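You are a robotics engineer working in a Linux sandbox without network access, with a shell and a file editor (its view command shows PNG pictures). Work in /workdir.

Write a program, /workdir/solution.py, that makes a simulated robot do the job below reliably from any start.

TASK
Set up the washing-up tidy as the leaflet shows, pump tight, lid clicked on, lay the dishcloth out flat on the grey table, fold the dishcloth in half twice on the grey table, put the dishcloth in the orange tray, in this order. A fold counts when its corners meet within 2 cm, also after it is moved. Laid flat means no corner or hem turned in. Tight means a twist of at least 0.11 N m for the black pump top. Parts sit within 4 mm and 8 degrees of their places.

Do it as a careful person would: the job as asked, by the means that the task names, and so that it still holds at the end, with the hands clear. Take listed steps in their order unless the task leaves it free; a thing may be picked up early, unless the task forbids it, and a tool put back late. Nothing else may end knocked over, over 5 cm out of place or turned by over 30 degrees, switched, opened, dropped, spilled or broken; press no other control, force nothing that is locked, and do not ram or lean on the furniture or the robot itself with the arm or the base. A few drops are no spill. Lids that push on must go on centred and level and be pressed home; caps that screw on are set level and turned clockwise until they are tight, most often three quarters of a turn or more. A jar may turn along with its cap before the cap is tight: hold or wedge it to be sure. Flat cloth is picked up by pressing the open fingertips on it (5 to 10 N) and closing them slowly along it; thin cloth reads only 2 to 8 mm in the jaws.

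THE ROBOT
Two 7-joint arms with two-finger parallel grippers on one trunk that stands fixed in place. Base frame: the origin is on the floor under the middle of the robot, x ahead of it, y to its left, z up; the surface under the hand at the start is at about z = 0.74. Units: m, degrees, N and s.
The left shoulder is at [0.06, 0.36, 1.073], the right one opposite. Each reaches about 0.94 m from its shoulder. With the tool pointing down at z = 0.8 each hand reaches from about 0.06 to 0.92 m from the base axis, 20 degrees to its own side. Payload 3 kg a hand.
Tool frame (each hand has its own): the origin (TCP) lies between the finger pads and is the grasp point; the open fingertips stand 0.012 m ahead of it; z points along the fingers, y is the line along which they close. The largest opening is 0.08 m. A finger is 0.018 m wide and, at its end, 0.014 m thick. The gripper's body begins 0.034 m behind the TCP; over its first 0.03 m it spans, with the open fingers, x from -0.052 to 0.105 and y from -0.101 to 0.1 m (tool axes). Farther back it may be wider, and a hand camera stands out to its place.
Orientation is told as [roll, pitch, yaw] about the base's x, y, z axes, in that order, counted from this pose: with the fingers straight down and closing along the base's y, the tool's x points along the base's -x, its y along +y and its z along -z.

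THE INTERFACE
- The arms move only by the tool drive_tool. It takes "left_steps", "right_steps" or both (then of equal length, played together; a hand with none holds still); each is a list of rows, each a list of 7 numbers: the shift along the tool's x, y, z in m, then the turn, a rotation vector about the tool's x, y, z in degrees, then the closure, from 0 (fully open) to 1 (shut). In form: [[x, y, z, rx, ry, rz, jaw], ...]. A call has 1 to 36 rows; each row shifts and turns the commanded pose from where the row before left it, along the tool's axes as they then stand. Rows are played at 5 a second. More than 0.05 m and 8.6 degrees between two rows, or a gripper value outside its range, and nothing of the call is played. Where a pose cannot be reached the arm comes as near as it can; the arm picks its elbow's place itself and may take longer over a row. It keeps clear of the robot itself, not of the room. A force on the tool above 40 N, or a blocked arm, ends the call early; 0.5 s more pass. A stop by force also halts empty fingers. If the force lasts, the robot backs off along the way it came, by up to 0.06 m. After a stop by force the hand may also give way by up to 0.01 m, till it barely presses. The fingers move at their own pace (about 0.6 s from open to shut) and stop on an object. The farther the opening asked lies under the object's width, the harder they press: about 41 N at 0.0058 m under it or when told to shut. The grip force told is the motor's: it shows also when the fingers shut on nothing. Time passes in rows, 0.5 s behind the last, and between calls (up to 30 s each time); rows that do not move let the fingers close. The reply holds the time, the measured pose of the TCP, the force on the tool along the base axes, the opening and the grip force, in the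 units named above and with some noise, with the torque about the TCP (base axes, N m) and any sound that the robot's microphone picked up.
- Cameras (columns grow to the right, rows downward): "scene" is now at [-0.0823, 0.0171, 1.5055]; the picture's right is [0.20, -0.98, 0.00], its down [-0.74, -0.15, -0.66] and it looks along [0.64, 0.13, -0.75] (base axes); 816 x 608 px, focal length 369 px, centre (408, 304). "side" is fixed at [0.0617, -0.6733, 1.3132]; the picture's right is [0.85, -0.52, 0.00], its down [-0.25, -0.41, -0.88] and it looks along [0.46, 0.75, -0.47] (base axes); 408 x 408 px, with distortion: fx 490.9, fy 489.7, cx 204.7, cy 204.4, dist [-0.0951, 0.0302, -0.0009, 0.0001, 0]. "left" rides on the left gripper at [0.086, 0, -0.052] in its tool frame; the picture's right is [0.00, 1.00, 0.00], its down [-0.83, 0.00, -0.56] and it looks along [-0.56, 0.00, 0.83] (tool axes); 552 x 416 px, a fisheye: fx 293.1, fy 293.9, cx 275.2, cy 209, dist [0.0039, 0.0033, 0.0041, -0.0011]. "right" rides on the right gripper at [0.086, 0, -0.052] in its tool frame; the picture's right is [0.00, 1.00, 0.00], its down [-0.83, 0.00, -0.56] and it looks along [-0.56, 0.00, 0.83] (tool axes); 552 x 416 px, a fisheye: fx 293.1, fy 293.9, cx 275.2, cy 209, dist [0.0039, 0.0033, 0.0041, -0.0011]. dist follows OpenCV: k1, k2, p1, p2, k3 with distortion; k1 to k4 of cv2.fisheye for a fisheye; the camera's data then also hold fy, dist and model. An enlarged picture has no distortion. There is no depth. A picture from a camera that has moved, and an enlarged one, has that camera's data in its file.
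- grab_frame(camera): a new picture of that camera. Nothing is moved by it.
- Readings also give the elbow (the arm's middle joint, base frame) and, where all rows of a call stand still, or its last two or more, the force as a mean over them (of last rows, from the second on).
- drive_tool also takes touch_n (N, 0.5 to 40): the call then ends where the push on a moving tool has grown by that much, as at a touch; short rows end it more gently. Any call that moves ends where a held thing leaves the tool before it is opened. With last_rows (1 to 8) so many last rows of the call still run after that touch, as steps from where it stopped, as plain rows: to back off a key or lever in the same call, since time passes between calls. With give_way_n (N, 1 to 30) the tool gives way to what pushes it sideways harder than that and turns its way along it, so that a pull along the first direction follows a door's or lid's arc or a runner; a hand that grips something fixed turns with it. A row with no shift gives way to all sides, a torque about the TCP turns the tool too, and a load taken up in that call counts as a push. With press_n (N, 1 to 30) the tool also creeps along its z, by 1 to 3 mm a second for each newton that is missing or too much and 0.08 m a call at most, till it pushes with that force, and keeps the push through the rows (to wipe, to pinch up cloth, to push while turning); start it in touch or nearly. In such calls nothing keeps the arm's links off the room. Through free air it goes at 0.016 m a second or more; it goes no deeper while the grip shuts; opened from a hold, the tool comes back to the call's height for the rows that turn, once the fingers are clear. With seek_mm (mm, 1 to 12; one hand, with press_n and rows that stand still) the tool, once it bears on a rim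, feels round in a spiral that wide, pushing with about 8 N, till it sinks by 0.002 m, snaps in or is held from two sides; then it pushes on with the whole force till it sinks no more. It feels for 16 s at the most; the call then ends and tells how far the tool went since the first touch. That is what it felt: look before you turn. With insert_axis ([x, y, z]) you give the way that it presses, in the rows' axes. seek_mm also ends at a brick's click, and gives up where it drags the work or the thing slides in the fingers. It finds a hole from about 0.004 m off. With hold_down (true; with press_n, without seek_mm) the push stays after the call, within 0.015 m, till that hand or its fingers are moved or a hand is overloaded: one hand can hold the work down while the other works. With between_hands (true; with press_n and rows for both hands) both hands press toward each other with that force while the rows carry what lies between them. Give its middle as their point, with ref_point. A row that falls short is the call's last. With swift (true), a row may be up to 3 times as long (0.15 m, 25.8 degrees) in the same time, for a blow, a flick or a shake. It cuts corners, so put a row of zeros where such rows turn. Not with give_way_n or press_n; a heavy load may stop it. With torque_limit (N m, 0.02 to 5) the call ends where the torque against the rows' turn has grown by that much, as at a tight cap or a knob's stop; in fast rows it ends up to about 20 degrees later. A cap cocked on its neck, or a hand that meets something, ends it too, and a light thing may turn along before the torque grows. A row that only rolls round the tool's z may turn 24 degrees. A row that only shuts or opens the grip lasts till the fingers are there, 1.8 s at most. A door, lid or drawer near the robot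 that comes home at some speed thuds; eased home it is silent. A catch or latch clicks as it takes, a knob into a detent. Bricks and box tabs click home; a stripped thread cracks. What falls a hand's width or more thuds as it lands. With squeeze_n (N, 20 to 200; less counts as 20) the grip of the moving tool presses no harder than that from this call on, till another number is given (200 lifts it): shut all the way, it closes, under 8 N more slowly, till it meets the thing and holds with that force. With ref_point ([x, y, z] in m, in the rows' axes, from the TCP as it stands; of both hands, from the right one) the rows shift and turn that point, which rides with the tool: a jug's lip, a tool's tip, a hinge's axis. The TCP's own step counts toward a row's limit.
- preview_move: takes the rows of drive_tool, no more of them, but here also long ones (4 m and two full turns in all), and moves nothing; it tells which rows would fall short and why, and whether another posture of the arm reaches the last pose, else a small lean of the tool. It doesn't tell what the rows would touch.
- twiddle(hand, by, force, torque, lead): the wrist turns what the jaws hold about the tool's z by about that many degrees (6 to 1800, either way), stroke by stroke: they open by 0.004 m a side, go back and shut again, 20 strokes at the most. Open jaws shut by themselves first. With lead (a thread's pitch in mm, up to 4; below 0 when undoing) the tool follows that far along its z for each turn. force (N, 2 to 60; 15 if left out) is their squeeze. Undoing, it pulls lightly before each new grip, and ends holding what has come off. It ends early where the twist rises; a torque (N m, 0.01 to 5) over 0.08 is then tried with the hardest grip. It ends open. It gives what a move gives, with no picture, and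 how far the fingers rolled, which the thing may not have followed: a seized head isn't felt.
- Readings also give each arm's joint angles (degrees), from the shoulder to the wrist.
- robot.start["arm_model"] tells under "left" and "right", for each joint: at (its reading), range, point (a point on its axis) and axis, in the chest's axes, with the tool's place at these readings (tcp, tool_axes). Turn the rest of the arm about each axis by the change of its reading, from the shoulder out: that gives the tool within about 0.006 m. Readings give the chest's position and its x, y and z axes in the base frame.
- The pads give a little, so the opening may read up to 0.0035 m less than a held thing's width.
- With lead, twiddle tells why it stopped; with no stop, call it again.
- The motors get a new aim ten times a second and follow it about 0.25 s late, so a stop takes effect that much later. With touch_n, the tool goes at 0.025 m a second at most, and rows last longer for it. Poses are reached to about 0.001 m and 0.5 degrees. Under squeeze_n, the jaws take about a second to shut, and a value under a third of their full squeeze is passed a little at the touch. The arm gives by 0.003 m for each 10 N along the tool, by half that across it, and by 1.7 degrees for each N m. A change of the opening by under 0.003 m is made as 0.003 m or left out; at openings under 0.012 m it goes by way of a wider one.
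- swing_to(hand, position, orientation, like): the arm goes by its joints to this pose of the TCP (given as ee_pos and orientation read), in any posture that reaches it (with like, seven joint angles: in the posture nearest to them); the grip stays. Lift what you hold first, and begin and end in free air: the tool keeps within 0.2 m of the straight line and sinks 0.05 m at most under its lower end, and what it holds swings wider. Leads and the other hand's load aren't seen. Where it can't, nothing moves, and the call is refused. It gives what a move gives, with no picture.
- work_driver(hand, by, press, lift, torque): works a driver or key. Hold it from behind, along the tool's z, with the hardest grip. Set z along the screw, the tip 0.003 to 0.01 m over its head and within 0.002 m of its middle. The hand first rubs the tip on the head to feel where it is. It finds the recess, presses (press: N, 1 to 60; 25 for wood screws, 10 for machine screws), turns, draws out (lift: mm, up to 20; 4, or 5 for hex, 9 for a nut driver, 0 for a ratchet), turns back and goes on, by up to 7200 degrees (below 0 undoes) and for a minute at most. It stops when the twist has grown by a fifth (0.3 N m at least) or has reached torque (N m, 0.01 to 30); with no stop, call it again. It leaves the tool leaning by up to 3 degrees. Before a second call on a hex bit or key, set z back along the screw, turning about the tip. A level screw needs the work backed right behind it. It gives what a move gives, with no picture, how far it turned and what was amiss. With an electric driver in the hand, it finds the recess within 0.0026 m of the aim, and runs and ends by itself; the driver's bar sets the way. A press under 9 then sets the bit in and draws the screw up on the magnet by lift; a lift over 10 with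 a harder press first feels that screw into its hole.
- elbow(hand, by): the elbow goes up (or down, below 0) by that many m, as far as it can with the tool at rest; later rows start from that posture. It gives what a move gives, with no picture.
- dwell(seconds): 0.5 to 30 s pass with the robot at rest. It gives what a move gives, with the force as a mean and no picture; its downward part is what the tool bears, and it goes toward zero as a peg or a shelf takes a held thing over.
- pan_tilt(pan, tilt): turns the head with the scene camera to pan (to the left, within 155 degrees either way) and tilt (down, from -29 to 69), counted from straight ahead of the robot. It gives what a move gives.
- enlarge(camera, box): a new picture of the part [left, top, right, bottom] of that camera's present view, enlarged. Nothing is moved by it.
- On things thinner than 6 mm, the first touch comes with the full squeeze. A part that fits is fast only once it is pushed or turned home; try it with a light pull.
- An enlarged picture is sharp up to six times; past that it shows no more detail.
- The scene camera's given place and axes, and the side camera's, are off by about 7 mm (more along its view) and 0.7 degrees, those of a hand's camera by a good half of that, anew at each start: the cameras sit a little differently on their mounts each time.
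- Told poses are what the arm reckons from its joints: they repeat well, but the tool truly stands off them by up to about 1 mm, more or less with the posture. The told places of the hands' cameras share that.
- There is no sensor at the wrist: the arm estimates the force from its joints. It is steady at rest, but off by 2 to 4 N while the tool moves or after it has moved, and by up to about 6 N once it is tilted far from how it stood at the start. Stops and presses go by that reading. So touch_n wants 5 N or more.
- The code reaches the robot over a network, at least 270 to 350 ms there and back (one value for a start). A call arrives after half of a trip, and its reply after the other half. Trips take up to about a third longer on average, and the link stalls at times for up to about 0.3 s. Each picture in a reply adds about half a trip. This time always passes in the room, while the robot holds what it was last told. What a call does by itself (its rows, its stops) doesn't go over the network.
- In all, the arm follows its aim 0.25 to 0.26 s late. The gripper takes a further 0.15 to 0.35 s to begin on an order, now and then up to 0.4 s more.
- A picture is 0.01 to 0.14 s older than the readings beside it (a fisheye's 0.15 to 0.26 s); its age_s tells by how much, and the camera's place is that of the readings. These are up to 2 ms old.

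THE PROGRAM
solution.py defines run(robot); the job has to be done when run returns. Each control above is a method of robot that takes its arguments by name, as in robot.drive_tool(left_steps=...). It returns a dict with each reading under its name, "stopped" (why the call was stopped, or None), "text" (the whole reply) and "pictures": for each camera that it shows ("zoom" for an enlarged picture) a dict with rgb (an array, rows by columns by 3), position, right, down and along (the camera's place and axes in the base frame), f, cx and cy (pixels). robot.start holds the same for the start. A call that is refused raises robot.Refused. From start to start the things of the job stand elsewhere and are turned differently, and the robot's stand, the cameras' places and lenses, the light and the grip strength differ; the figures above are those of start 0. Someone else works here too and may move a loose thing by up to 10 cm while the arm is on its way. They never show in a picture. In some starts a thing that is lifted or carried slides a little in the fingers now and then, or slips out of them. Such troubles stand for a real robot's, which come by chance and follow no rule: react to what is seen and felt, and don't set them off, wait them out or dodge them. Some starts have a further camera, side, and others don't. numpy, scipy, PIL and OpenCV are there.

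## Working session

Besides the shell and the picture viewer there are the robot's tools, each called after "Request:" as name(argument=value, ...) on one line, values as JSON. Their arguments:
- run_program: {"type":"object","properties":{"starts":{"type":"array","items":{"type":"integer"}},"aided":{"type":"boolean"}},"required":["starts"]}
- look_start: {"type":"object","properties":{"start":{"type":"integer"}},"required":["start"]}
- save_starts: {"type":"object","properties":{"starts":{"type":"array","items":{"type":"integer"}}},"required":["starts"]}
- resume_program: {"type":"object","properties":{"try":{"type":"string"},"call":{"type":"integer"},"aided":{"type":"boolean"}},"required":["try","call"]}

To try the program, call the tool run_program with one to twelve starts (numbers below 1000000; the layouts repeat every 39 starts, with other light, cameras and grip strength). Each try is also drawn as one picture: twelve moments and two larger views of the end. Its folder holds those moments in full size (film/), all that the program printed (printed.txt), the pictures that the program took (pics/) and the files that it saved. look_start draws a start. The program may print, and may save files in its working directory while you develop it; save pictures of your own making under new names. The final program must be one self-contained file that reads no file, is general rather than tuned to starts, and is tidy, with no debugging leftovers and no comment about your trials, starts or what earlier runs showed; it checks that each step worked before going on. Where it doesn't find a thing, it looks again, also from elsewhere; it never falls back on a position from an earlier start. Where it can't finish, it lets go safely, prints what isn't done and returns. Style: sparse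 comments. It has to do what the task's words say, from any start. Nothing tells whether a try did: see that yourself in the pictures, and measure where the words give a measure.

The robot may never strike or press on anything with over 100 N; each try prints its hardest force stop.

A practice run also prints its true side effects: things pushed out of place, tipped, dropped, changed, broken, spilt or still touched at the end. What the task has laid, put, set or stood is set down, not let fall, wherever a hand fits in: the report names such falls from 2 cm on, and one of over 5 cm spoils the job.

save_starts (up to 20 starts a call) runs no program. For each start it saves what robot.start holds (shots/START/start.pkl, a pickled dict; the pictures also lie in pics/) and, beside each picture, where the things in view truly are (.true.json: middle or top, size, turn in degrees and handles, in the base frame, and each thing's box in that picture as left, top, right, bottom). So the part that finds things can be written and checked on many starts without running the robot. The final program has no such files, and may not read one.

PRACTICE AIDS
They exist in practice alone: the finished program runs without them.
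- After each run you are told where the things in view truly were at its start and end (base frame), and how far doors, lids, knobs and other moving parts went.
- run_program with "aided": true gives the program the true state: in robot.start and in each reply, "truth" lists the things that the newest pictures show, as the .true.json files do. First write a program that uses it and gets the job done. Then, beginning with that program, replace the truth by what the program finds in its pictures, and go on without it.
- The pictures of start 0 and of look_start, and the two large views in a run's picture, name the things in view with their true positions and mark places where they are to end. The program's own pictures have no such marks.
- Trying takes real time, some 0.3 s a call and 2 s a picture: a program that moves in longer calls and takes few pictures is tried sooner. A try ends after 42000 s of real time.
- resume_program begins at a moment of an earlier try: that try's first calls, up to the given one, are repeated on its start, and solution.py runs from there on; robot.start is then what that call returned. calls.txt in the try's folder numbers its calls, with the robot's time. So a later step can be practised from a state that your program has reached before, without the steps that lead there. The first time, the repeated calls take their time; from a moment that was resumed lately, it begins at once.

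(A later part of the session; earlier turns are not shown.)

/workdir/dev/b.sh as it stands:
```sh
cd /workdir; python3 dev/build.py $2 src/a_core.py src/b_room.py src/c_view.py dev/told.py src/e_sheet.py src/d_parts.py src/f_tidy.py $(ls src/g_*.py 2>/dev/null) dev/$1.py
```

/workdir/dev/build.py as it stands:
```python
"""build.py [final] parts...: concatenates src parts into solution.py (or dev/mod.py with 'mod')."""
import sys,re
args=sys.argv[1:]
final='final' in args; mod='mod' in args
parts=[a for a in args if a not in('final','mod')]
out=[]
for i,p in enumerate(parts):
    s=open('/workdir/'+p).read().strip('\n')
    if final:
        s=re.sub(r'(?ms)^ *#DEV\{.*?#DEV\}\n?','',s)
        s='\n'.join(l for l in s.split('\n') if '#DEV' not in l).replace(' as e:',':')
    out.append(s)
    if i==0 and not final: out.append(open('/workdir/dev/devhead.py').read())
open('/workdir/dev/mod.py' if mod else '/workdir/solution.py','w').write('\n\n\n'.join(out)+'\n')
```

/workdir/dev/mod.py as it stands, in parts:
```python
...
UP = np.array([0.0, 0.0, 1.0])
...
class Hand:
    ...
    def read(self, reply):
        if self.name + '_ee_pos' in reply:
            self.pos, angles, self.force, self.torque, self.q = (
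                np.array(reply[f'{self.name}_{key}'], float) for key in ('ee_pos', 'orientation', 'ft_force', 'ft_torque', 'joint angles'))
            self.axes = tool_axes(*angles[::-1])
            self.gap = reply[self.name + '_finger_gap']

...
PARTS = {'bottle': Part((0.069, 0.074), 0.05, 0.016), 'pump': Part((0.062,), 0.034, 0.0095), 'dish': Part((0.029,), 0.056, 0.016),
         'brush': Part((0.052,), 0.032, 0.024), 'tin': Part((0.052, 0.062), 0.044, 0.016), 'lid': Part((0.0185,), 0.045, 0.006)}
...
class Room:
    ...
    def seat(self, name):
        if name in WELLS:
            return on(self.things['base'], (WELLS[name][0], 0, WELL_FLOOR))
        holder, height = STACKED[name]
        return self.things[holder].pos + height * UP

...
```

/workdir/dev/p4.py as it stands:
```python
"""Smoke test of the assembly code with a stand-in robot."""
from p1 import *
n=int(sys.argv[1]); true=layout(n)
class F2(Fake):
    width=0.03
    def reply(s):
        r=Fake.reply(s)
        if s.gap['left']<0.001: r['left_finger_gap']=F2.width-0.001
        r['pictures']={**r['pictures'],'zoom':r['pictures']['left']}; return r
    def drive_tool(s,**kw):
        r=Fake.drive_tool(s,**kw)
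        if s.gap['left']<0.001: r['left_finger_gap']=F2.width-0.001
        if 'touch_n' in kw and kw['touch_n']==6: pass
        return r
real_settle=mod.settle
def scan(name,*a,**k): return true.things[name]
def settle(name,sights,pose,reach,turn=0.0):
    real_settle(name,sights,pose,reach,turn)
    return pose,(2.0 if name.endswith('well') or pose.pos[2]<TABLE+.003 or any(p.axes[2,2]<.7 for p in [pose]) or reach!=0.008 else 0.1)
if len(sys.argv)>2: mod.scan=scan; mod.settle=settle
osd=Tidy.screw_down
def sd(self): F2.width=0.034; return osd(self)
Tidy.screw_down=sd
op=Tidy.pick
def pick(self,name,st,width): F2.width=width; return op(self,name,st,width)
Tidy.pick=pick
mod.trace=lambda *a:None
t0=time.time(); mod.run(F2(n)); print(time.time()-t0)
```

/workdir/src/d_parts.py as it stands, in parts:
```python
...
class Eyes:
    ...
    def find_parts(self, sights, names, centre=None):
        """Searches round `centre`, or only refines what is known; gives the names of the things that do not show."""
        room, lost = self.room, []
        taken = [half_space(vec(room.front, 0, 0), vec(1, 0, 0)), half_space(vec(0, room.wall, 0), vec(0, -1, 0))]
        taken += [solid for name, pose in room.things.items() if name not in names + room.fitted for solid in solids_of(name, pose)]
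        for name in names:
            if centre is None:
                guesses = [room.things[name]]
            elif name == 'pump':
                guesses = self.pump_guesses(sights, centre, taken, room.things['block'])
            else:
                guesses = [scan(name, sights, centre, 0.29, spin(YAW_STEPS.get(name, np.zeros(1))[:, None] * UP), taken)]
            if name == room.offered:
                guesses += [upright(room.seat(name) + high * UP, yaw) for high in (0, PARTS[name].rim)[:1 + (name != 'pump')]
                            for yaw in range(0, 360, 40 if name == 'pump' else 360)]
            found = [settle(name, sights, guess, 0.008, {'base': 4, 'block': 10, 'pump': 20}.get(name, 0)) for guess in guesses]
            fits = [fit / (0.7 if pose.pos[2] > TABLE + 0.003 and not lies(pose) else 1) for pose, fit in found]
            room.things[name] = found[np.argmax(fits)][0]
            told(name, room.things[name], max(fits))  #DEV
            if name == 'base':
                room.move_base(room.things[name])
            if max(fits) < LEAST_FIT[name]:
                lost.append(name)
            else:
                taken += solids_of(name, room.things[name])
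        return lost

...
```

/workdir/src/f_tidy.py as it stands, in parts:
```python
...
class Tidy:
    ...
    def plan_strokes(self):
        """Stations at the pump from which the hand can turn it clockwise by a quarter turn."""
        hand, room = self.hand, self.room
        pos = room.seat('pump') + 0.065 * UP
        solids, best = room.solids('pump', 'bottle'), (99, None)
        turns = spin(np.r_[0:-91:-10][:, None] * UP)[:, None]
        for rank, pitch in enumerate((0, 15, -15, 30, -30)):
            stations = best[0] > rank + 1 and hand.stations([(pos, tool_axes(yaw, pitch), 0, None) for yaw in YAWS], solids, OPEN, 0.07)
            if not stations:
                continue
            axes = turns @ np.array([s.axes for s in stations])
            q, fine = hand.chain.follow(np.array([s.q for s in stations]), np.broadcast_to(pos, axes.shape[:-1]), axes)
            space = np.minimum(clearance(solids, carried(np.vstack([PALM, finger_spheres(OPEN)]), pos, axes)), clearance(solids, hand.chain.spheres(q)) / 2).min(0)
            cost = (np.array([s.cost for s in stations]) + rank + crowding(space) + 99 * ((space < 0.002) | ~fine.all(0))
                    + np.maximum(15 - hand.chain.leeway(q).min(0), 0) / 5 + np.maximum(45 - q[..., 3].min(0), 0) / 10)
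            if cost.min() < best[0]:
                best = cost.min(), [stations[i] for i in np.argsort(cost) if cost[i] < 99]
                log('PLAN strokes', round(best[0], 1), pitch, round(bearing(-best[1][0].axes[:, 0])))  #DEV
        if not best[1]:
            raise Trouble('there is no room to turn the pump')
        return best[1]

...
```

```bash
cd /workdir; python3 - <<'E'
p='src/d_parts.py'; s=open(p).read()
s=s.replace("for high in (0, PARTS[name].rim)[:1 + (name != 'pump')]","for high in (0, PARTS[name].rim)")
open(p,'w').write(s)
p='src/f_tidy.py'; s=open(p).read()
s=s.replace("pos = room.seat('pump') + 0.065 * UP","pos = room.things['pump'].pos + 0.065 * UP")
open(p,'w').write(s)
E
grep -n "lid" dev/asm0.py | head -20; grep -l "snap" runs/0*/log.txt | head; f=$(grep -l "snap" runs/0*/log.txt | tail -1); grep -B6 -A2 "snap" $f | cut -c1-260 | tail -12; sh dev/b.sh r_asm mod; cd dev; python3 p4.py 2 m | grep -v "^  #" | cut -c1-150 | grep -v SEEN | tail -40
```

```text
2:GRIPS = {'bottle': (0.069, 0.074), 'dish': (0.029,), 'brush': (0.052,), 'tin': (0.052, 0.062), 'lid': (0.0185,)}
3:WIDTH = {'bottle': 0.05, 'dish': 0.056, 'brush': 0.032, 'tin': 0.044, 'lid': 0.045, 'pump': 0.034}
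4:SINK = {'bottle': 0.016, 'dish': 0.016, 'brush': 0.024, 'tin': 0.016, 'lid': 0.006}
15:        hand.swing(hand.stations(options, self.room.solids(), hand.gap, 0.0), self.room.solids())
19:        near = solids_of(name, upright(foot))
20:        return self.hand.stations(options, self.room.solids(name, holder), gap, rise, near=near, margin=0.0005 if holder else 0.003)
28:                h += 0.009 * abs(np.sin(np.radians(pitch))) * (name in ('dish', 'lid'))
41:        holder = {'brush': 'dish', 'lid': 'tin'}.get(name, 'base')
47:        station = hand.swing(stations, room.solids())
68:        station = hand.swing(self.put_stations(name, *station.tag), room.solids(), level=12)
77:        if name == 'lid':
98:        return self.hand.stations(options, self.room.solids('pump', 'bottle'), 0.06, 0.09, near=solids_of('bottle', self.room.things['bottle']))
108:            picks = self.hand.stations(options, self.room.solids('pump'), 0.054, RISE, near=solids_of('pump', pump), margin=0.0015)
123:        station = hand.swing(self.pump_puts(*station.tag), room.solids())
136:            station = hand.swing(hand.stations(options, room.solids('pump', 'bottle'), 0.06, 0.08), room.solids())
172:            job.carry('tin'); job.carry('lid')
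runs/010_start14/log.txt
runs/010_start4/log.txt
  #30 t53.8 drive[4]  L[0.7227,0.5088,0.8516] o[0.0,-0.2,-40.2] F[-1.4,0.5,0.2] T[0.04,-0.15,0.09] g0.0437  
  #31 t56.2 drive[7] {'touch_n': 6} L[0.7237,0.5092,0.8333] o[0.0,-0.2,-40.2] F[-0.9,1.2,0.6] T[0.05,-0.15,-0.09] g0.0437 STOP:row 7 (left hand): touch {'stopped in row 7 (left hand)': "the force on the tool changed by as much as was asked; the commanded pose 
   short by 0.0003
  #32 t59.0 drive[10] {'press_n': 10} L[0.7236,0.5093,0.833] o[0.2,-0.4,-40.2] F[-1.5,0.1,10.0] T[0.01,-0.14,-0.09] g0.0437  {'mean force': [-1.47, 0.4, 9.07]}
   TRUE tin [0.723, 0.509, 0.783] yaw -74.0 tilt 0 [0.746, 0.821] 
   TRUE lid [0.724, 0.509, 0.824] yaw -56.0 tilt 0 [0.815, 0.832] 
  #33 t61.8 drive[10] {'press_n': 20} L[0.7247,0.5086,0.831] o[0.2,-0.5,-40.2] F[-6.2,-0.5,20.7] T[-0.13,0.0,-0.05] g0.0437  {'heard': 'snap', 'mean force': [-5.31, -0.15, 18.33]}
   TRUE tin [0.724, 0.509, 0.784] yaw -73.0 tilt 0 [0.746, 0.821] 
   TRUE lid [0.725, 0.509, 0.823] yaw -54.0 tilt 0 [0.814, 0.831] 
FAILED the front edge of the table is not in view
FAILED the front edge of the table is not in view
0.08774900436401367
```

```bash
cd /workdir/dev; for n in 0 4; do python3 p4.py $n m | grep -v "^  #" | cut -c1-150 | grep -v SEEN | tail -42; done 2>&1 | tail -50
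```

```text
   short by -0.0060
PLAN lid 1.3 0.0 0.0185 room 0.0065 0.0360
   gap 0.044
   short by -0.0060
   short by -0.0060
   short by -0.0060
done
18.718120336532593
   gap 0.033
   short by -0.0060
PLAN strokes 0.2 0 10
   stroke late 0 turn 90 force 0 twist 0.00 z 0.8465
   stroke late 0 turn 90 force 0 twist 0.00 z 0.8465
   stroke late 0 turn 90 force 0 twist 0.00 z 0.8465
   stroke late 0 turn 90 force 0 twist 0.00 z 0.8465
   stroke late 0 turn 90 force 0 twist 0.00 z 0.8465
   stroke late 0 turn 90 force 0 twist 0.00 z 0.8411
   stroke late 0 turn 90 force 0 twist 0.00 z 0.8411
   stroke late 0 turn 45 force 0 twist 0.00 z 0.8379
   stroke late 0 turn 45 force 0 twist 0.00 z 0.8510
   twist 0.00
   stroke late 0 turn 45 force 0 twist 0.00 z 0.8366
   stroke late 0 turn 45 force 0 twist 0.00 z 0.8510
   twist 0.00
   stroke late 0 turn 45 force 0 twist 0.00 z 0.8357
   stroke late 0 turn 45 force 0 twist 0.00 z 0.8510
   twist 0.00
   spout off -61
   stroke late 0 turn 90 force 0 twist 0.00 z 0.8510
   stroke late 0 turn 90 force 0 twist 0.00 z 0.8510
   stroke late 0 turn 90 force 0 twist 0.00 z 0.8510
   stroke late 0 turn 30 force 0 twist 0.00 z 0.8510
   spout off -1
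PLAN dish 2.6 0.0 0.029 room 0.0170 0.0078
   gap 0.055
   short by -0.0060
PLAN brush 0.9 0.0 0.052 room 0.0220 0.0132
   gap 0.031
   short by -0.0060
PLAN tin 0.9 0.0 0.052 room 0.0110 0.0261
PLAN tin 0.7 0.0 0.062 room 0.0210 0.0319
   gap 0.043
   short by -0.0060
PLAN lid 1.5 0.0 0.0185 room 0.0065 0.0360
   gap 0.044
   short by -0.0060
   short by -0.0060
   short by -0.0060
done
16.97218918800354
```

```bash
cd /workdir; sh dev/b.sh r_asm; python3 -c "import ast;ast.parse(open('solution.py').read())"
```

```text
(no output)
```

Request:
run_program(starts=[39,40,42,43,45,47,48,49,50,51,52,55], aided=true)

```text
start 39: the program ran to its end; ended at 599 s after 284 calls; force stops 0; side effects: none; picture: runs/027_start39/film.png
truly, at the start (base frame, m): tidy base middle [0.737, 0.398, 0.751], turned 91.0 degrees; brown soap bottle middle [0.527, 0.503, 0.789], turned 24.0 degrees; brush dish middle [0.478, 0.295, 0.754], turned 95.0 degrees; steel tin middle [0.61, 0.525, 0.777], turned -11.0 degrees; round pot brush middle [0.485, 0.383, 0.772], turned 107.0 degrees; black pump top middle [0.606, 0.327, 0.754], turned -64.0 degrees; wooden tin lid middle [0.639, 0.242, 0.748], turned -25.0 degrees; dishcloth middle [0.654, 0.066, 0.756], its own corners [[0.624, 0.073, 0.741], [0.607, 0.003, 0.748], [0.685, -0.021, 0.741], [0.691, 0.191, 0.741]], 28% lying open; grey table top [0.748, 0.14, 0.74], turned -90.0 degrees; tray top [0.556, -0.181, 0.744], turned -96.0 degrees; pump block middle [0.589, 0.421, 0.768], turned -72.0 degrees; orange tray middle [0.556, -0.181, 0.751], turned -96.0 degrees
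truly, at the end (base frame, m): tidy base middle [0.751, 0.401, 0.751], turned 97.0 degrees; brown soap bottle middle [0.76, 0.331, 0.795], turned 73.0 degrees; brush dish middle [0.752, 0.401, 0.76], turned 106.0 degrees; steel tin middle [0.744, 0.471, 0.783], turned -11.0 degrees; round pot brush middle [0.752, 0.4, 0.782], turned -114.0 degrees; black pump top middle [0.769, 0.331, 0.827], turned 91.0 degrees; wooden tin lid middle [0.744, 0.471, 0.824], turned -25.0 degrees; dishcloth middle [0.654, 0.066, 0.756], its own corners [[0.624, 0.073, 0.741], [0.607, 0.003, 0.748], [0.685, -0.021, 0.741], [0.691, 0.191, 0.741]], 28% lying open; grey table top [0.748, 0.14, 0.74], turned -90.0 degrees; tray top [0.556, -0.181, 0.744], turned -96.0 degrees; pump block middle [0.589, 0.421, 0.768], turned -72.0 degrees; orange tray middle [0.556, -0.181, 0.751], turned -96.0 degrees
done

start 40: the program ran to its end; ended at 521 s after 268 calls; force stops 0; side effects: none; picture: runs/027_start40/film.png
truly, at the start (base frame, m): tidy base middle [0.639, 0.334, 0.751], turned -78.0 degrees; brown soap bottle middle [0.508, 0.442, 0.789], turned -70.0 degrees; brush dish middle [0.359, 0.332, 0.754], turned -24.0 degrees; steel tin middle [0.583, 0.498, 0.777], turned -160.0 degrees; round pot brush middle [0.335, 0.472, 0.772], turned 103.0 degrees; black pump top middle [0.469, 0.185, 0.754], turned 125.0 degrees; wooden tin lid middle [0.37, 0.124, 0.748], turned 59.0 degrees; dishcloth middle [0.548, 0.036, 0.758], its own corners [[0.511, 0.053, 0.741], [0.495, -0.03, 0.761], [0.538, -0.049, 0.741], [0.661, 0.138, 0.741]], 30% lying open; grey table top [0.648, 0.09, 0.74], turned -90.0 degrees; tray top [0.573, -0.156, 0.744], turned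 -101.0 degrees; pump block middle [0.507, 0.358, 0.768], turned -121.0 degrees; orange tray middle [0.573, -0.156, 0.751], turned -101.0 degrees; tidy leaflet middle [0.875, 0.281, 0.873], turned -91.0 degrees
truly, at the end (base frame, m): tidy base middle [0.63, 0.34, 0.751], turned -79.0 degrees; brown soap bottle middle [0.618, 0.408, 0.795], turned 63.0 degrees; brush dish middle [0.63, 0.339, 0.76], turned -124.0 degrees; steel tin middle [0.643, 0.273, 0.783], turned -149.0 degrees; round pot brush middle [0.628, 0.339, 0.782], turned -76.0 degrees; black pump top middle [0.61, 0.407, 0.827], turned -86.0 degrees; wooden tin lid middle [0.643, 0.273, 0.823], turned 121.0 degrees; dishcloth middle [0.548, 0.036, 0.758], its own corners [[0.511, 0.053, 0.741], [0.495, -0.03, 0.761], [0.538, -0.049, 0.741], [0.661, 0.138, 0.741]], 30% lying open; grey table top [0.648, 0.09, 0.74], turned -90.0 degrees; tray top [0.573, -0.156, 0.744], turned -101.0 degrees; pump block middle [0.507, 0.358, 0.768], turned -121.0 degrees; orange tray middle [0.573, -0.156, 0.751], turned -101.0 degrees
done

start 42: the program ran to its end; ended at 732 s after 320 calls; force stops 4, the hardest at 43 N; side effects: none; picture: runs/027_start42/film.png
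truly, at the start (base frame, m): tidy base middle [0.598, 0.44, 0.751], turned -4.0 degrees; brown soap bottle middle [0.401, 0.389, 0.789], turned -25.0 degrees; brush dish middle [0.36, 0.129, 0.754], turned 49.0 degrees; steel tin middle [0.612, 0.202, 0.777], turned -81.0 degrees; round pot brush middle [0.424, 0.495, 0.772], turned -159.0 degrees; black pump top middle [0.602, 0.292, 0.754], turned -131.0 degrees; wooden tin lid middle [0.448, 0.202, 0.748], turned 20.0 degrees; dishcloth middle [0.54, 0.022, 0.759], its own corners [[0.514, 0.026, 0.741], [0.48, -0.049, 0.75], [0.543, -0.063, 0.743], [0.619, 0.145, 0.741]], 29% lying open; grey table top [0.648, 0.09, 0.74], turned -90.0 degrees; tray top [0.506, -0.174, 0.744], turned -80.0 degrees; pump block middle [0.511, 0.35, 0.768], turned -91.0 degrees; orange tray middle [0.506, -0.174, 0.751], turned -80.0 degrees; tidy leaflet middle [0.84, 0.24, 0.873], turned -90.0 degrees
truly, at the end (base frame, m): tidy base middle [0.595, 0.442, 0.751], turned -5.0 degrees; brown soap bottle middle [0.527, 0.449, 0.795], turned -151.0 degrees; brush dish middle [0.594, 0.442, 0.76], turned 120.0 degrees; steel tin middle [0.667, 0.309, 0.762], turned -164.0 degrees; round pot brush middle [0.593, 0.441, 0.782], turned -39.0 degrees; black pump top middle [0.526, 0.44, 0.827], turned -5.0 degrees; wooden tin lid middle [0.448, 0.202, 0.748], turned 20.0 degrees; dishcloth middle [0.54, 0.022, 0.759], its own corners [[0.514, 0.026, 0.741], [0.48, -0.049, 0.75], [0.543, -0.063, 0.743], [0.619, 0.145, 0.741]], 29% lying open; grey table top [0.648, 0.09, 0.74], turned -90.0 degrees; tray top [0.506, -0.174, 0.744], turned -80.0 degrees; pump block middle [0.511, 0.35, 0.768], turned -91.0 degrees; orange tray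 middle [0.506, -0.174, 0.751], turned -80.0 degrees
FAILED cannot find the tin

start 43: the program ran to its end; ended at 688 s after 298 calls; force stops 0; side effects: none; picture: runs/027_start43/film.png
truly, at the start (base frame, m): tidy base middle [0.759, 0.449, 0.751], turned 121.0 degrees; brown soap bottle middle [0.608, 0.539, 0.789], turned -74.0 degrees; brush dish middle [0.462, 0.564, 0.754], turned -55.0 degrees; steel tin middle [0.585, 0.318, 0.777], turned -85.0 degrees; round pot brush middle [0.533, 0.446, 0.772], turned -2.0 degrees; black pump top middle [0.434, 0.436, 0.754], turned -164.0 degrees; wooden tin lid middle [0.506, 0.298, 0.748], turned -26.0 degrees; dishcloth middle [0.666, 0.116, 0.757], its own corners [[0.64, 0.135, 0.741], [0.625, 0.034, 0.764], [0.656, 0.018, 0.752], [0.768, 0.213, 0.741]], 30% lying open; grey table top [0.748, 0.19, 0.74], turned -90.0 degrees; tray top [0.574, -0.051, 0.744], turned -97.0 degrees; orange tray middle [0.574, -0.051, 0.751], turned -97.0 degrees; pump block middle [0.624, 0.462, 0.768], turned -72.0 degrees
truly, at the end (base frame, m): tidy base middle [0.759, 0.448, 0.751], turned 120.0 degrees; brown soap bottle middle [0.795, 0.387, 0.795], turned 99.0 degrees; brush dish middle [0.76, 0.449, 0.76], turned 76.0 degrees; steel tin middle [0.725, 0.509, 0.783], turned -33.0 degrees; round pot brush middle [0.759, 0.45, 0.782], turned 68.0 degrees; black pump top middle [0.803, 0.391, 0.827], turned 116.0 degrees; wooden tin lid middle [0.725, 0.509, 0.824], turned -56.0 degrees; dishcloth middle [0.666, 0.116, 0.757], its own corners [[0.64, 0.135, 0.741], [0.625, 0.034, 0.764], [0.656, 0.018, 0.752], [0.768, 0.213, 0.741]], 30% lying open; grey table top [0.748, 0.19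, 0.74], turned -90.0 degrees; tray top [0.574, -0.051, 0.744], turned -97.0 degrees; pump block middle [0.624, 0.462, 0.768], turned -72.0 degrees
done

start 45: the program ran to its end; ended at 442 s after 217 calls; force stops 0; side effects: none; picture: runs/027_start45/film.png
truly, at the start (base frame, m): tidy base middle [0.712, 0.293, 0.751], turned 89.0 degrees; brown soap bottle middle [0.718, 0.522, 0.789], turned 74.0 degrees; brush dish middle [0.611, 0.445, 0.754], turned 25.0 degrees; steel tin middle [0.447, 0.201, 0.777], turned -145.0 degrees; round pot brush middle [0.613, 0.197, 0.772], turned -21.0 degrees; black pump top middle [0.418, 0.46, 0.754], turned 96.0 degrees; wooden tin lid middle [0.605, 0.279, 0.748], turned -152.0 degrees; dishcloth middle [0.592, 0.032, 0.759], its own corners [[0.576, 0.046, 0.741], [0.543, -0.019, 0.768], [0.567, -0.038, 0.808], [0.712, 0.113, 0.745]], 21% lying open; grey table top [0.698, 0.09, 0.74], turned -90.0 degrees; tray top [0.551, -0.172, 0.744], turned -82.0 degrees; pump block middle [0.527, 0.359, 0.768], turned -111.0 degrees; orange tray middle [0.551, -0.172, 0.751], turned -82.0 degrees
truly, at the end (base frame, m): tidy base middle [0.712, 0.289, 0.751], turned 89.0 degrees; brown soap bottle middle [0.71, 0.218, 0.795], turned -152.0 degrees; brush dish middle [0.713, 0.289, 0.76], turned -145.0 degrees; steel tin middle [0.714, 0.358, 0.783], turned -165.0 degrees; round pot brush middle [0.714, 0.289, 0.782], turned -1.0 degrees; black pump top middle [0.718, 0.217, 0.827], turned 86.0 degrees; wooden tin lid middle [0.714, 0.358, 0.823], turned -113.0 degrees; dishcloth middle [0.592, 0.032, 0.759], its own corners [[0.576, 0.046, 0.741], [0.543, -0.019, 0.768], [0.567,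 -0.038, 0.808], [0.712, 0.113, 0.745]], 21% lying open; grey table top [0.698, 0.09, 0.74], turned -90.0 degrees; tray top [0.551, -0.172, 0.744], turned -82.0 degrees; pump block middle [0.527, 0.359, 0.768], turned -111.0 degrees; orange tray middle [0.551, -0.172, 0.751], turned -82.0 degrees
done

start 47: the program ran to its end; ended at 305 s after 153 calls; force stops 0; side effects: none; picture: runs/027_start47/film.png
truly, at the start (base frame, m): tidy base middle [0.582, 0.363, 0.751], turned -89.0 degrees; brown soap bottle middle [0.399, 0.317, 0.789], turned -4.0 degrees; brush dish middle [0.425, 0.515, 0.754], turned 67.0 degrees; steel tin middle [0.49, 0.336, 0.777], turned -170.0 degrees; round pot brush middle [0.52, 0.562, 0.772], turned -44.0 degrees; black pump top middle [0.376, 0.184, 0.754], turned -11.0 degrees; wooden tin lid middle [0.335, 0.511, 0.748], turned -103.0 degrees; dishcloth middle [0.504, 0.096, 0.755], its own corners [[0.478, 0.106, 0.741], [0.466, -0.003, 0.741], [0.48, 0.009, 0.744], [0.603, 0.208, 0.741]], 27% lying open; grey table top [0.598, 0.14, 0.74], turned -90.0 degrees; tray top [0.434, -0.174, 0.744], turned -92.0 degrees; pump block middle [0.481, 0.427, 0.768], turned -70.0 degrees; orange tray middle [0.434, -0.174, 0.751], turned -92.0 degrees; tidy leaflet middle [0.803, 0.337, 0.873], turned -86.0 degrees
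truly, at the end (base frame, m): tidy base middle [0.581, 0.362, 0.751], turned -89.0 degrees; brown soap bottle middle [0.58, 0.433, 0.795], turned 26.0 degrees; brush dish middle [0.425, 0.515, 0.754], turned 67.0 degrees; steel tin middle [0.49, 0.336, 0.777], turned -170.0 degrees; round pot brush middle [0.52, 0.562, 0.772], turned -44.0 degrees; black pump top middle [0.571, 0.433, 0.83], turned -89.0 degrees; wooden tin lid middle [0.335, 0.511, 0.748], turned -103.0 degrees; dishcloth middle [0.504, 0.096, 0.755], its own corners [[0.478, 0.106, 0.741], [0.466, -0.003, 0.741], [0.48, 0.009, 0.744], [0.603, 0.208, 0.741]], 27% lying open; grey table top [0.598, 0.14, 0.74], turned -90.0 degrees; tray top [0.434, -0.174, 0.744], turned -92.0 degrees; pump block middle [0.481, 0.427, 0.768], turned -70.0 degrees; tidy leaflet middle [0.803, 0.337, 0.873], turned -86.0 degrees; orange tray middle [0.434, -0.174, 0.751], turned -92.0 degrees; drip stand insert middle [0.724, -0.585, 0.937], turned -90.0 degrees; drip stand middle [0.729, -0.585, 0.926], turned -90.0 degrees
FAILED the grip on the pump has missed

start 48: the program ran to its end; ended at 492 s after 235 calls; force stops 0; side effects: none; picture: runs/027_start48/film.png
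truly, at the start (base frame, m): tidy base middle [0.793, 0.359, 0.751], turned 101.0 degrees; brown soap bottle middle [0.576, 0.506, 0.789], turned 75.0 degrees; brush dish middle [0.509, 0.406, 0.754], turned 81.0 degrees; steel tin middle [0.613, 0.214, 0.777], turned 105.0 degrees; round pot brush middle [0.501, 0.482, 0.772], turned 8.0 degrees; black pump top middle [0.703, 0.486, 0.761], turned 25.0 degrees; wooden tin lid middle [0.539, 0.315, 0.748], turned -16.0 degrees; dishcloth middle [0.678, -0.014, 0.757], its own corners [[0.653, -0.008, 0.741], [0.63, -0.069, 0.749], [0.662, -0.104, 0.741], [0.769, 0.093, 0.751]], 28% lying open; grey table top [0.748, 0.09, 0.74], turned -90.0 degrees; tray top [0.659, -0.225, 0.744], turned -87.0 degrees; pump block middle [0.61, 0.397, 0.768], turned -68.0 degrees; orange tray middle [0.659, -0.225, 0.751], turned -87.0 degrees
truly, at the end (base frame, m): tidy base middle [0.793, 0.365, 0.751], turned 101.0 degrees; brown soap bottle middle [0.807, 0.298, 0.795], turned 111.0 degrees; brush dish middle [0.794, 0.366, 0.76], turned -168.0 degrees; steel tin middle [0.78, 0.433, 0.783], turned 95.0 degrees; round pot brush middle [0.793, 0.367, 0.782], turned -11.0 degrees; black pump top middle [0.816, 0.299, 0.827], turned 98.0 degrees; wooden tin lid middle [0.78, 0.433, 0.823], turned 4.0 degrees; dishcloth middle [0.678, -0.014, 0.757], its own corners [[0.653, -0.008, 0.741], [0.63, -0.069, 0.749], [0.662, -0.104, 0.741], [0.769, 0.093, 0.751]], 28% lying open; grey table top [0.748, 0.09, 0.74], turned -90.0 degrees; tray top [0.659, -0.225, 0.744], turned -87.0 degrees; pump block middle [0.61, 0.397, 0.768], turned -68.0 degrees
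done

start 49: the program ran to its end; ended at 467 s after 228 calls; force stops 0; side effects: none; picture: runs/027_start49/film.png
truly, at the start (base frame, m): tidy base middle [0.68, 0.413, 0.751], turned -90.0 degrees; brown soap bottle middle [0.567, 0.46, 0.789], turned 0.0 degrees; brush dish middle [0.511, 0.246, 0.754], turned -95.0 degrees; steel tin middle [0.5, 0.351, 0.777], turned -94.0 degrees; round pot brush middle [0.474, 0.457, 0.772], turned -112.0 degrees; black pump top middle [0.57, 0.336, 0.791], turned -66.0 degrees; wooden tin lid middle [0.333, 0.266, 0.748], turned -1.0 degrees; dishcloth middle [0.57, 0.122, 0.756], its own corners [[0.524, 0.118, 0.741], [0.516, 0.036, 0.773], [0.576, 0.04, 0.741], [0.58, 0.194, 0.751]], 30% lying open; grey table top [0.648, 0.14, 0.74], turned -90.0 degrees; tray top [0.569, -0.138, 0.744], turned -90.0 degrees; pump block middle [0.578, 0.339, 0.768], turned -66.0 degrees; orange tray middle [0.569, -0.138, 0.751], turned -90.0 degrees
truly, at the end (base frame, m): tidy base middle [0.68, 0.415, 0.751], turned -90.0 degrees; brown soap bottle middle [0.681, 0.483, 0.795], turned 97.0 degrees; brush dish middle [0.681, 0.415, 0.76], turned -44.0 degrees; steel tin middle [0.681, 0.344, 0.783], turned -72.0 degrees; round pot brush middle [0.683, 0.415, 0.782], turned 69.0 degrees; black pump top middle [0.673, 0.482, 0.827], turned -84.0 degrees; wooden tin lid middle [0.681, 0.344, 0.823], turned 60.0 degrees; dishcloth middle [0.57, 0.122, 0.756], its own corners [[0.524, 0.118, 0.741], [0.516, 0.036, 0.773], [0.576, 0.04, 0.741], [0.58, 0.194, 0.751]], 30% lying open; grey table top [0.648, 0.14, 0.74], turned -90.0 degrees; tray top [0.569, -0.138, 0.744], turned -90.0 degrees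; pump block middle [0.578, 0.339, 0.768], turned -66.0 degrees
done

start 50: the program ran to its end; ended at 397 s after 196 calls; force stops 0; side effects: none; picture: runs/027_start50/film.png
truly, at the start (base frame, m): tidy base middle [0.609, 0.369, 0.751], turned -91.0 degrees; brown soap bottle middle [0.507, 0.394, 0.789], turned -85.0 degrees; brush dish middle [0.416, 0.358, 0.754], turned -128.0 degrees; steel tin middle [0.421, 0.494, 0.777], turned 167.0 degrees; round pot brush middle [0.406, 0.275, 0.772], turned -96.0 degrees; black pump top middle [0.715, 0.353, 0.754], turned -38.0 degrees; wooden tin lid middle [0.334, 0.202, 0.748], turned -119.0 degrees; dishcloth middle [0.558, 0.041, 0.758], its own corners [[0.535, 0.049, 0.741], [0.5, 0.018, 0.761], [0.539, -0.049, 0.741], [0.661, 0.136, 0.741]], 29% lying open; grey table top [0.648, 0.09, 0.74], turned -90.0 degrees; tray top [0.512, -0.226, 0.744], turned -94.0 degrees; pump block middle [0.523, 0.269, 0.768], turned -87.0 degrees; orange tray middle [0.512, -0.226, 0.751], turned -94.0 degrees
truly, at the end (base frame, m): tidy base middle [0.608, 0.369, 0.751], turned -90.0 degrees; brown soap bottle middle [0.608, 0.44, 0.795], turned 69.0 degrees; brush dish middle [0.609, 0.369, 0.76], turned 67.0 degrees; steel tin middle [0.608, 0.3, 0.783], turned 137.0 degrees; round pot brush middle [0.609, 0.37, 0.782], turned -165.0 degrees; black pump top middle [0.6, 0.441, 0.827], turned -93.0 degrees; wooden tin lid middle [0.608, 0.3, 0.823], turned -41.0 degrees; dishcloth middle [0.558, 0.041, 0.758], its own corners [[0.535, 0.049, 0.741], [0.5, 0.018, 0.761], [0.539, -0.049, 0.741], [0.661, 0.136, 0.741]], 29% lying open; grey table top [0.648, 0.09, 0.74], turned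 -90.0 degrees; tray top [0.512, -0.226, 0.744], turned -94.0 degrees; pump block middle [0.523, 0.269, 0.768], turned -87.0 degrees; orange tray middle [0.512, -0.226, 0.751], turned -94.0 degrees
done

start 51: the program ran to its end; ended at 622 s after 298 calls; force stops 0; side effects: none; picture: runs/027_start51/film.png
truly, at the start (base frame, m): tidy base middle [0.853, 0.324, 0.751], turned -102.0 degrees; brown soap bottle middle [0.731, 0.196, 0.789], turned -6.0 degrees; brush dish middle [0.604, 0.437, 0.754], turned -142.0 degrees; steel tin middle [0.695, 0.278, 0.777], turned 84.0 degrees; round pot brush middle [0.512, 0.339, 0.772], turned 118.0 degrees; black pump top middle [0.479, 0.454, 0.754], turned 133.0 degrees; wooden tin lid middle [0.7, 0.418, 0.748], turned 18.0 degrees; dishcloth middle [0.739, 0.025, 0.761], its own corners [[0.711, 0.038, 0.741], [0.708, -0.05, 0.765], [0.737, -0.059, 0.76], [0.767, 0.116, 0.745]], 20% lying open; grey table top [0.798, 0.09, 0.74], turned -90.0 degrees; tray top [0.66, -0.208, 0.744], turned -94.0 degrees; orange tray middle [0.66, -0.208, 0.751], turned -94.0 degrees; pump block middle [0.561, 0.242, 0.768], turned -108.0 degrees
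truly, at the end (base frame, m): tidy base middle [0.846, 0.323, 0.751], turned -99.0 degrees; brown soap bottle middle [0.841, 0.311, 0.784], turned 97.0 degrees; brush dish middle [0.604, 0.437, 0.754], turned -142.0 degrees; steel tin middle [0.695, 0.278, 0.777], turned 84.0 degrees; round pot brush middle [0.512, 0.339, 0.772], turned 118.0 degrees; black pump top middle [0.872, 0.314, 0.772], turned 99.0 degrees; wooden tin lid middle [0.7, 0.418, 0.748], turned 18.0 degrees; dishcloth middle [0.739, 0.025, 0.761], its own corners [[0.711, 0.038, 0.741], [0.708, -0.05, 0.765], [0.737, -0.059, 0.76], [0.767, 0.116, 0.745]], 20% lying open; grey table top [0.798, 0.09, 0.74], turned -90.0 degrees; tray top [0.66, -0.208, 0.744], turned -94.0 degrees; tidy leaflet middle [1.04, 0.264, 0.873], turned -89.0 degrees; pump block middle [0.561, 0.242, 0.768], turned -108.0 degrees
FAILED the pump is not where it was

start 52: the program ran to its end; ended at 403 s after 184 calls; force stops 0; side effects: none; picture: runs/027_start52/film.png
truly, at the start (base frame, m): tidy base middle [0.718, 0.392, 0.751], turned -85.0 degrees; brown soap bottle middle [0.401, 0.41, 0.789], turned 42.0 degrees; brush dish middle [0.517, 0.528, 0.754], turned 177.0 degrees; steel tin middle [0.41, 0.502, 0.777], turned 135.0 degrees; round pot brush middle [0.498, 0.318, 0.772], turned -108.0 degrees; black pump top middle [0.589, 0.332, 0.754], turned 158.0 degrees; wooden tin lid middle [0.424, 0.14, 0.748], turned -115.0 degrees; dishcloth middle [0.567, 0.053, 0.759], its own corners [[0.541, 0.073, 0.741], [0.495, 0.026, 0.752], [0.541, -0.029, 0.752], [0.656, 0.147, 0.754]], 20% lying open; grey table top [0.698, 0.14, 0.74], turned -90.0 degrees; tray top [0.597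, -0.137, 0.744], turned -113.0 degrees; orange tray middle [0.597, -0.137, 0.751], turned -113.0 degrees; pump block middle [0.607, 0.421, 0.768], turned -76.0 degrees
truly, at the end (base frame, m): tidy base middle [0.717, 0.391, 0.751], turned -85.0 degrees; brown soap bottle middle [0.709, 0.461, 0.795], turned 52.0 degrees; brush dish middle [0.517, 0.528, 0.754], turned 177.0 degrees; steel tin middle [0.41, 0.502, 0.777], turned 135.0 degrees; round pot brush middle [0.498, 0.318, 0.772], turned -108.0 degrees; black pump top middle [0.716, 0.467, 0.83], turned 133.0 degrees; wooden tin lid middle [0.424, 0.14, 0.748], turned -115.0 degrees; dishcloth middle [0.567, 0.053, 0.759], its own corners [[0.541, 0.073, 0.741], [0.495, 0.026, 0.752], [0.541, -0.029, 0.752], [0.656, 0.147, 0.754]], 20% lying open; grey table top [0.698, 0.14, 0.74], turned -90.0 degrees; tray top [0.597, -0.137, 0.744], turned -113.0 degrees; pump block middle [0.607, 0.421, 0.768], turned -76.0 degrees; tidy leaflet middle [0.887, 0.356, 0.873], turned -90.0 degrees
FAILED the grip on the pump has missed

start 55: the program ran to its end; ended at 624 s after 307 calls; force stops 1, the hardest at 40 N; side effects: none; picture: runs/027_start55/film.png
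truly, at the start (base frame, m): tidy base middle [0.742, 0.347, 0.751], turned -70.0 degrees; brown soap bottle middle [0.582, 0.498, 0.789], turned 58.0 degrees; brush dish middle [0.457, 0.264, 0.754], turned 167.0 degrees; steel tin middle [0.615, 0.32, 0.777], turned -90.0 degrees; round pot brush middle [0.479, 0.463, 0.772], turned -144.0 degrees; black pump top middle [0.565, 0.393, 0.761], turned -52.0 degrees; wooden tin lid middle [0.592, 0.243, 0.748], turned 98.0 degrees; dishcloth middle [0.64, 0.069, 0.757], its own corners [[0.612, 0.088, 0.741], [0.564, 0.029, 0.75], [0.641, -0.039, 0.741], [0.744, 0.175, 0.741]], 32% lying open; grey table top [0.748, 0.14, 0.74], turned -90.0 degrees; tray top [0.7, -0.186, 0.744], turned -95.0 degrees; orange tray middle [0.7, -0.186, 0.751], turned -95.0 degrees; pump block middle [0.599, 0.407, 0.768], turned -84.0 degrees
truly, at the end (base frame, m): tidy base middle [0.745, 0.345, 0.751], turned -72.0 degrees; brown soap bottle middle [0.723, 0.411, 0.795], turned -8.0 degrees; brush dish middle [0.746, 0.346, 0.76], turned 136.0 degrees; steel tin middle [0.768, 0.279, 0.783], turned -90.0 degrees; round pot brush middle [0.747, 0.347, 0.782], turned -161.0 degrees; black pump top middle [0.714, 0.409, 0.827], turned -81.0 degrees; wooden tin lid middle [0.768, 0.279, 0.823], turned 101.0 degrees; dishcloth middle [0.64, 0.069, 0.757], its own corners [[0.612, 0.088, 0.741], [0.564, 0.029, 0.75], [0.641, -0.039, 0.741], [0.744, 0.175, 0.741]], 32% lying open; grey table top [0.748, 0.14, 0.74], turned -90.0 degrees; tray top [0.7, -0.186, 0.744], turned -95.0 degrees; pump block middle [0.599, 0.407, 0.768], turned -84.0 degrees
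done
```

```bash
cd /workdir; for s in 39 40 42 43 45 47; do echo "=== $s"; grep -E "PLAN relay|TROUBLE|FAILED|short by|twist|spout|REFUSED|snap" runs/027_start$s/log.txt | sed -e 's/.*heard.*snap.*/SNAP/' -e 's/stroke late/L/' -e 's/short by/sb/' -e 's/  */ /g' | cut -c1-90 | tr '\n' ';' | cut -c1-2600; echo; done
```

```text
=== 39
 sb 0.0003;TROUBLE the grip on the pump has missed; sb 0.0002; L 0 turn 90 force 8 twist 0.07 z 0.8507;TROUBLE the grip on the pump has missed;TROUBLE the grip on the pump has missed; L 0 turn 90 force 8 twist 0.23 z 0.8524; L 0 turn 90 force 5 twist 0.12 z 0.8508; L 0 turn 90 force 6 twist 0.15 z 0.8507; L 0 turn 90 force 4 twist 0.24 z 0.8508; L 0 turn 90 force 5 twist 0.27 z 0.8513; L 0 turn 90 force 15 twist 0.27 z 0.8514; L 0 turn 90 force 16 twist 0.16 z 0.8519; L 0 turn 45 force 22 twist 0.18 z 0.8517; L 0 turn 45 force -1 twist 0.09 z 0.8522; twist 0.09; L 0 turn 45 force 22 twist 0.25 z 0.8509; L 0 turn 45 force 1 twist 0.11 z 0.8524; twist 0.14; spout off -107; L 0 turn 90 force -1 twist 0.10 z 0.8523; L 0 turn 90 force -2 twist 0.29 z 0.8522; L 0 turn 72 force 0 twist 0.10 z 0.8522; spout off -9; L 0 turn 90 force 0 twist 0.20 z 0.8529; L 0 turn 90 force -1 twist 0.07 z 0.8526; L 0 turn 90 force -0 twist 0.17 z 0.8532; L 0 turn 80 force -2 twist 0.25 z 0.8533; spout off 18; L 0 turn 18 force 2 twist 0.16 z 0.8542; sb 0.0077; sb 0.0004; sb 0.0002; sb 0.0001;SNAP;SNAP;

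=== 40
 sb -0.0001; REFUSED it found no way there; nothing moved; sb 0.0004; L 0 turn 90 force 7 twist 0.03 z 0.8500; L 0 turn 90 force 7 twist 0.11 z 0.8503; L 0 turn 90 force 10 twist -0.10 z 0.8507; L 0 turn 90 force 8 twist 0.14 z 0.8509; L 0 turn 90 force 7 twist 0.00 z 0.8512; L 0 turn 90 force 17 twist 0.09 z 0.8506; L 0 turn 90 force 15 twist 0.06 z 0.8507; L 0 turn 45 force 23 twist 0.11 z 0.8504; L 0 turn 45 force -0 twist 0.02 z 0.8518; twist 0.09; L 0 turn 45 force 28 twist 0.15 z 0.8500; L 0 turn 45 force 4 twist 0.06 z 0.8533; twist 0.10; L 0 turn 45 force 32 twist 0.22 z 0.8521; L 0 turn 45 force 1 twist -0.01 z 0.8524; twist 0.23; spout off -69; L 0 turn 90 force 2 twist -0.01 z 0.8526; L 0 turn 90 force 1 twist 0.12 z 0.8524; L 0 turn 90 force 2 twist -0.09 z 0.8535; L 0 turn 20 force 1 twist 0.04 z 0.8527; spout off -50; L 0 turn 90 force 1 twist -0.11 z 0.8523; L 0 turn 90 force 0 twist -0.19 z 0.8527; L 0 turn 90 force 1 twist -0.01 z 0.8530; L 0 turn 40 force 0 twist 0.09 z 0.8528; spout off -1; sb -0.0003; sb 0.0238; sb 0.0003; sb 0.0002; sb 0.0007;SNAP;

=== 42
 sb -0.0001;PLAN relay 0.04 [0.3907 0.3064 0.7729] 3.0; sb -0.0000; sb 0.0076; sb -0.0002; L 0 turn 90 force 9 twist 0.08 z 0.8507; L 0 turn 90 force 8 twist 0.02 z 0.8503; L 0 turn 90 force 7 twist -0.03 z 0.8504; L 0 turn 90 force 10 twist -0.05 z 0.8508; L 0 turn 90 force 10 twist 0.14 z 0.8512; L 0 turn 90 force 22 twist 0.09 z 0.8509; L 0 turn 90 force 23 twist 0.19 z 0.8507; L 0 turn 45 force 30 twist 0.18 z 0.8504; L 0 turn 45 force -2 twist 0.06 z 0.8517; twist 0.13; spout off -22; L 0 turn 90 force 0 twist -0.06 z 0.8522; L 0 turn 90 force 1 twist -0.11 z 0.8525; L 0 turn 90 force -1 twist -0.14 z 0.8528; L 0 turn 68 force 0 twist 0.11 z 0.8530; spout off 2;TROUBLE the dish has slipped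; sb -0.0065; sb -0.0001;TROUBLE the left arm was stopped: stopped (left hand): the force on the tool passed its li;TROUBLE the left arm was stopped: stopped (left hand): the force on the tool passed its li; sb 0.0003;TROUBLE the left arm was stopped: stopped (left hand): the force on the tool passed its li; sb -0.0003;TROUBLE the left arm was stopped: stopped (left hand): the force on the tool passed its li; sb 0.0001; sb 0.0240; sb 0.0003;TROUBLE the left arm was stopped: stopped (left hand): the held thing left the tool; the c;FAILED cannot find the tin;

=== 43
 sb 0.0004;PLAN relay 0.034 [0.4796 0.1587 0.7609] 3.4; sb 0.0038; sb 0.0391;TROUBLE the pump does not go into its place; sb -0.0004; sb 0.0388;TROUBLE the pump does not go into its place; sb -0.0002; sb 0.0085; sb 0.0007;TROUBLE the grip on the pump has missed; L 0 turn 90 force 6 twist -0.04 z 0.8498; L 0 turn 90 force 7 twist -0.05 z 0.8502; L 0 turn 90 force 8 twist -0.14 z 0.8510; L 0 turn 90 force 6 twist -0.11 z 0.8510; L 0 turn 90 force 6 twist -0.19 z 0.8517; L 0 turn 90 force 12 twist -0.16 z 0.8451; L 0 turn 90 force 17 twist 0.04 z 0.8510; L 0 turn 45 force 20 twist -0.01 z 0.8505; L 0 turn 45 force 1 twist -0.22 z 0.8515; twist 0.21; spout off 27; L 0 turn 28 force 2 twist -0.13 z 0.8515; spout off -3;TROUBLE the grip on the dish has missed; sb 0.0001; sb 0.0002; sb -0.0001; sb 0.0002;SNAP; sb 0.0011;

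=== 45
 sb 0.0039;PLAN relay 0.04 [0.4261 0.0485 0.7738] 3.0; sb 0.0000; sb 0.0087; sb 0.0018; L 0 turn 90 force 7 twist -0.02 z 0.8506; L 0 turn 90 force 9 twist 0.03 z 0.8505; L 0 turn 90 force 8 twist 0.15 z 0.8515; L 0 turn 90 force 8 twist 0.10 z 0.8511; L 0 turn 90 force 8 twist 0.07 z 0.8512; L 0 turn 90 force 17 twist 0.09 z 0.8503; L 0 turn 90 force 16 twist 0.20 z 0.8512; L 0 turn 45 force 20 twist 0.20 z 0.8503; L 0 turn 45 force 1 twist 0.01 z 0.8522; twist 0.19; spout off 11; L 0 turn 10 force 1 twist 0.10 z 0.8522; spout off -1; sb 0.0000; sb -0.0001; sb 0.0000; sb 0.0007;SNAP;

=== 47
 REFUSED it found no way there; nothing moved; sb 0.0139; sb -0.0001; sb 0.0012; L 0 turn 90 force 12 twist 0.10 z 0.8505;TROUBLE the grip on the pump has missed;TROUBLE the grip on the pump has missed;TROUBLE the grip on the pump has missed;TROUBLE the grip on the pump has missed;TROUBLE the grip on the pump has missed;TROUBLE the grip on the pump has missed;FAILED the grip on the pump has missed;
```

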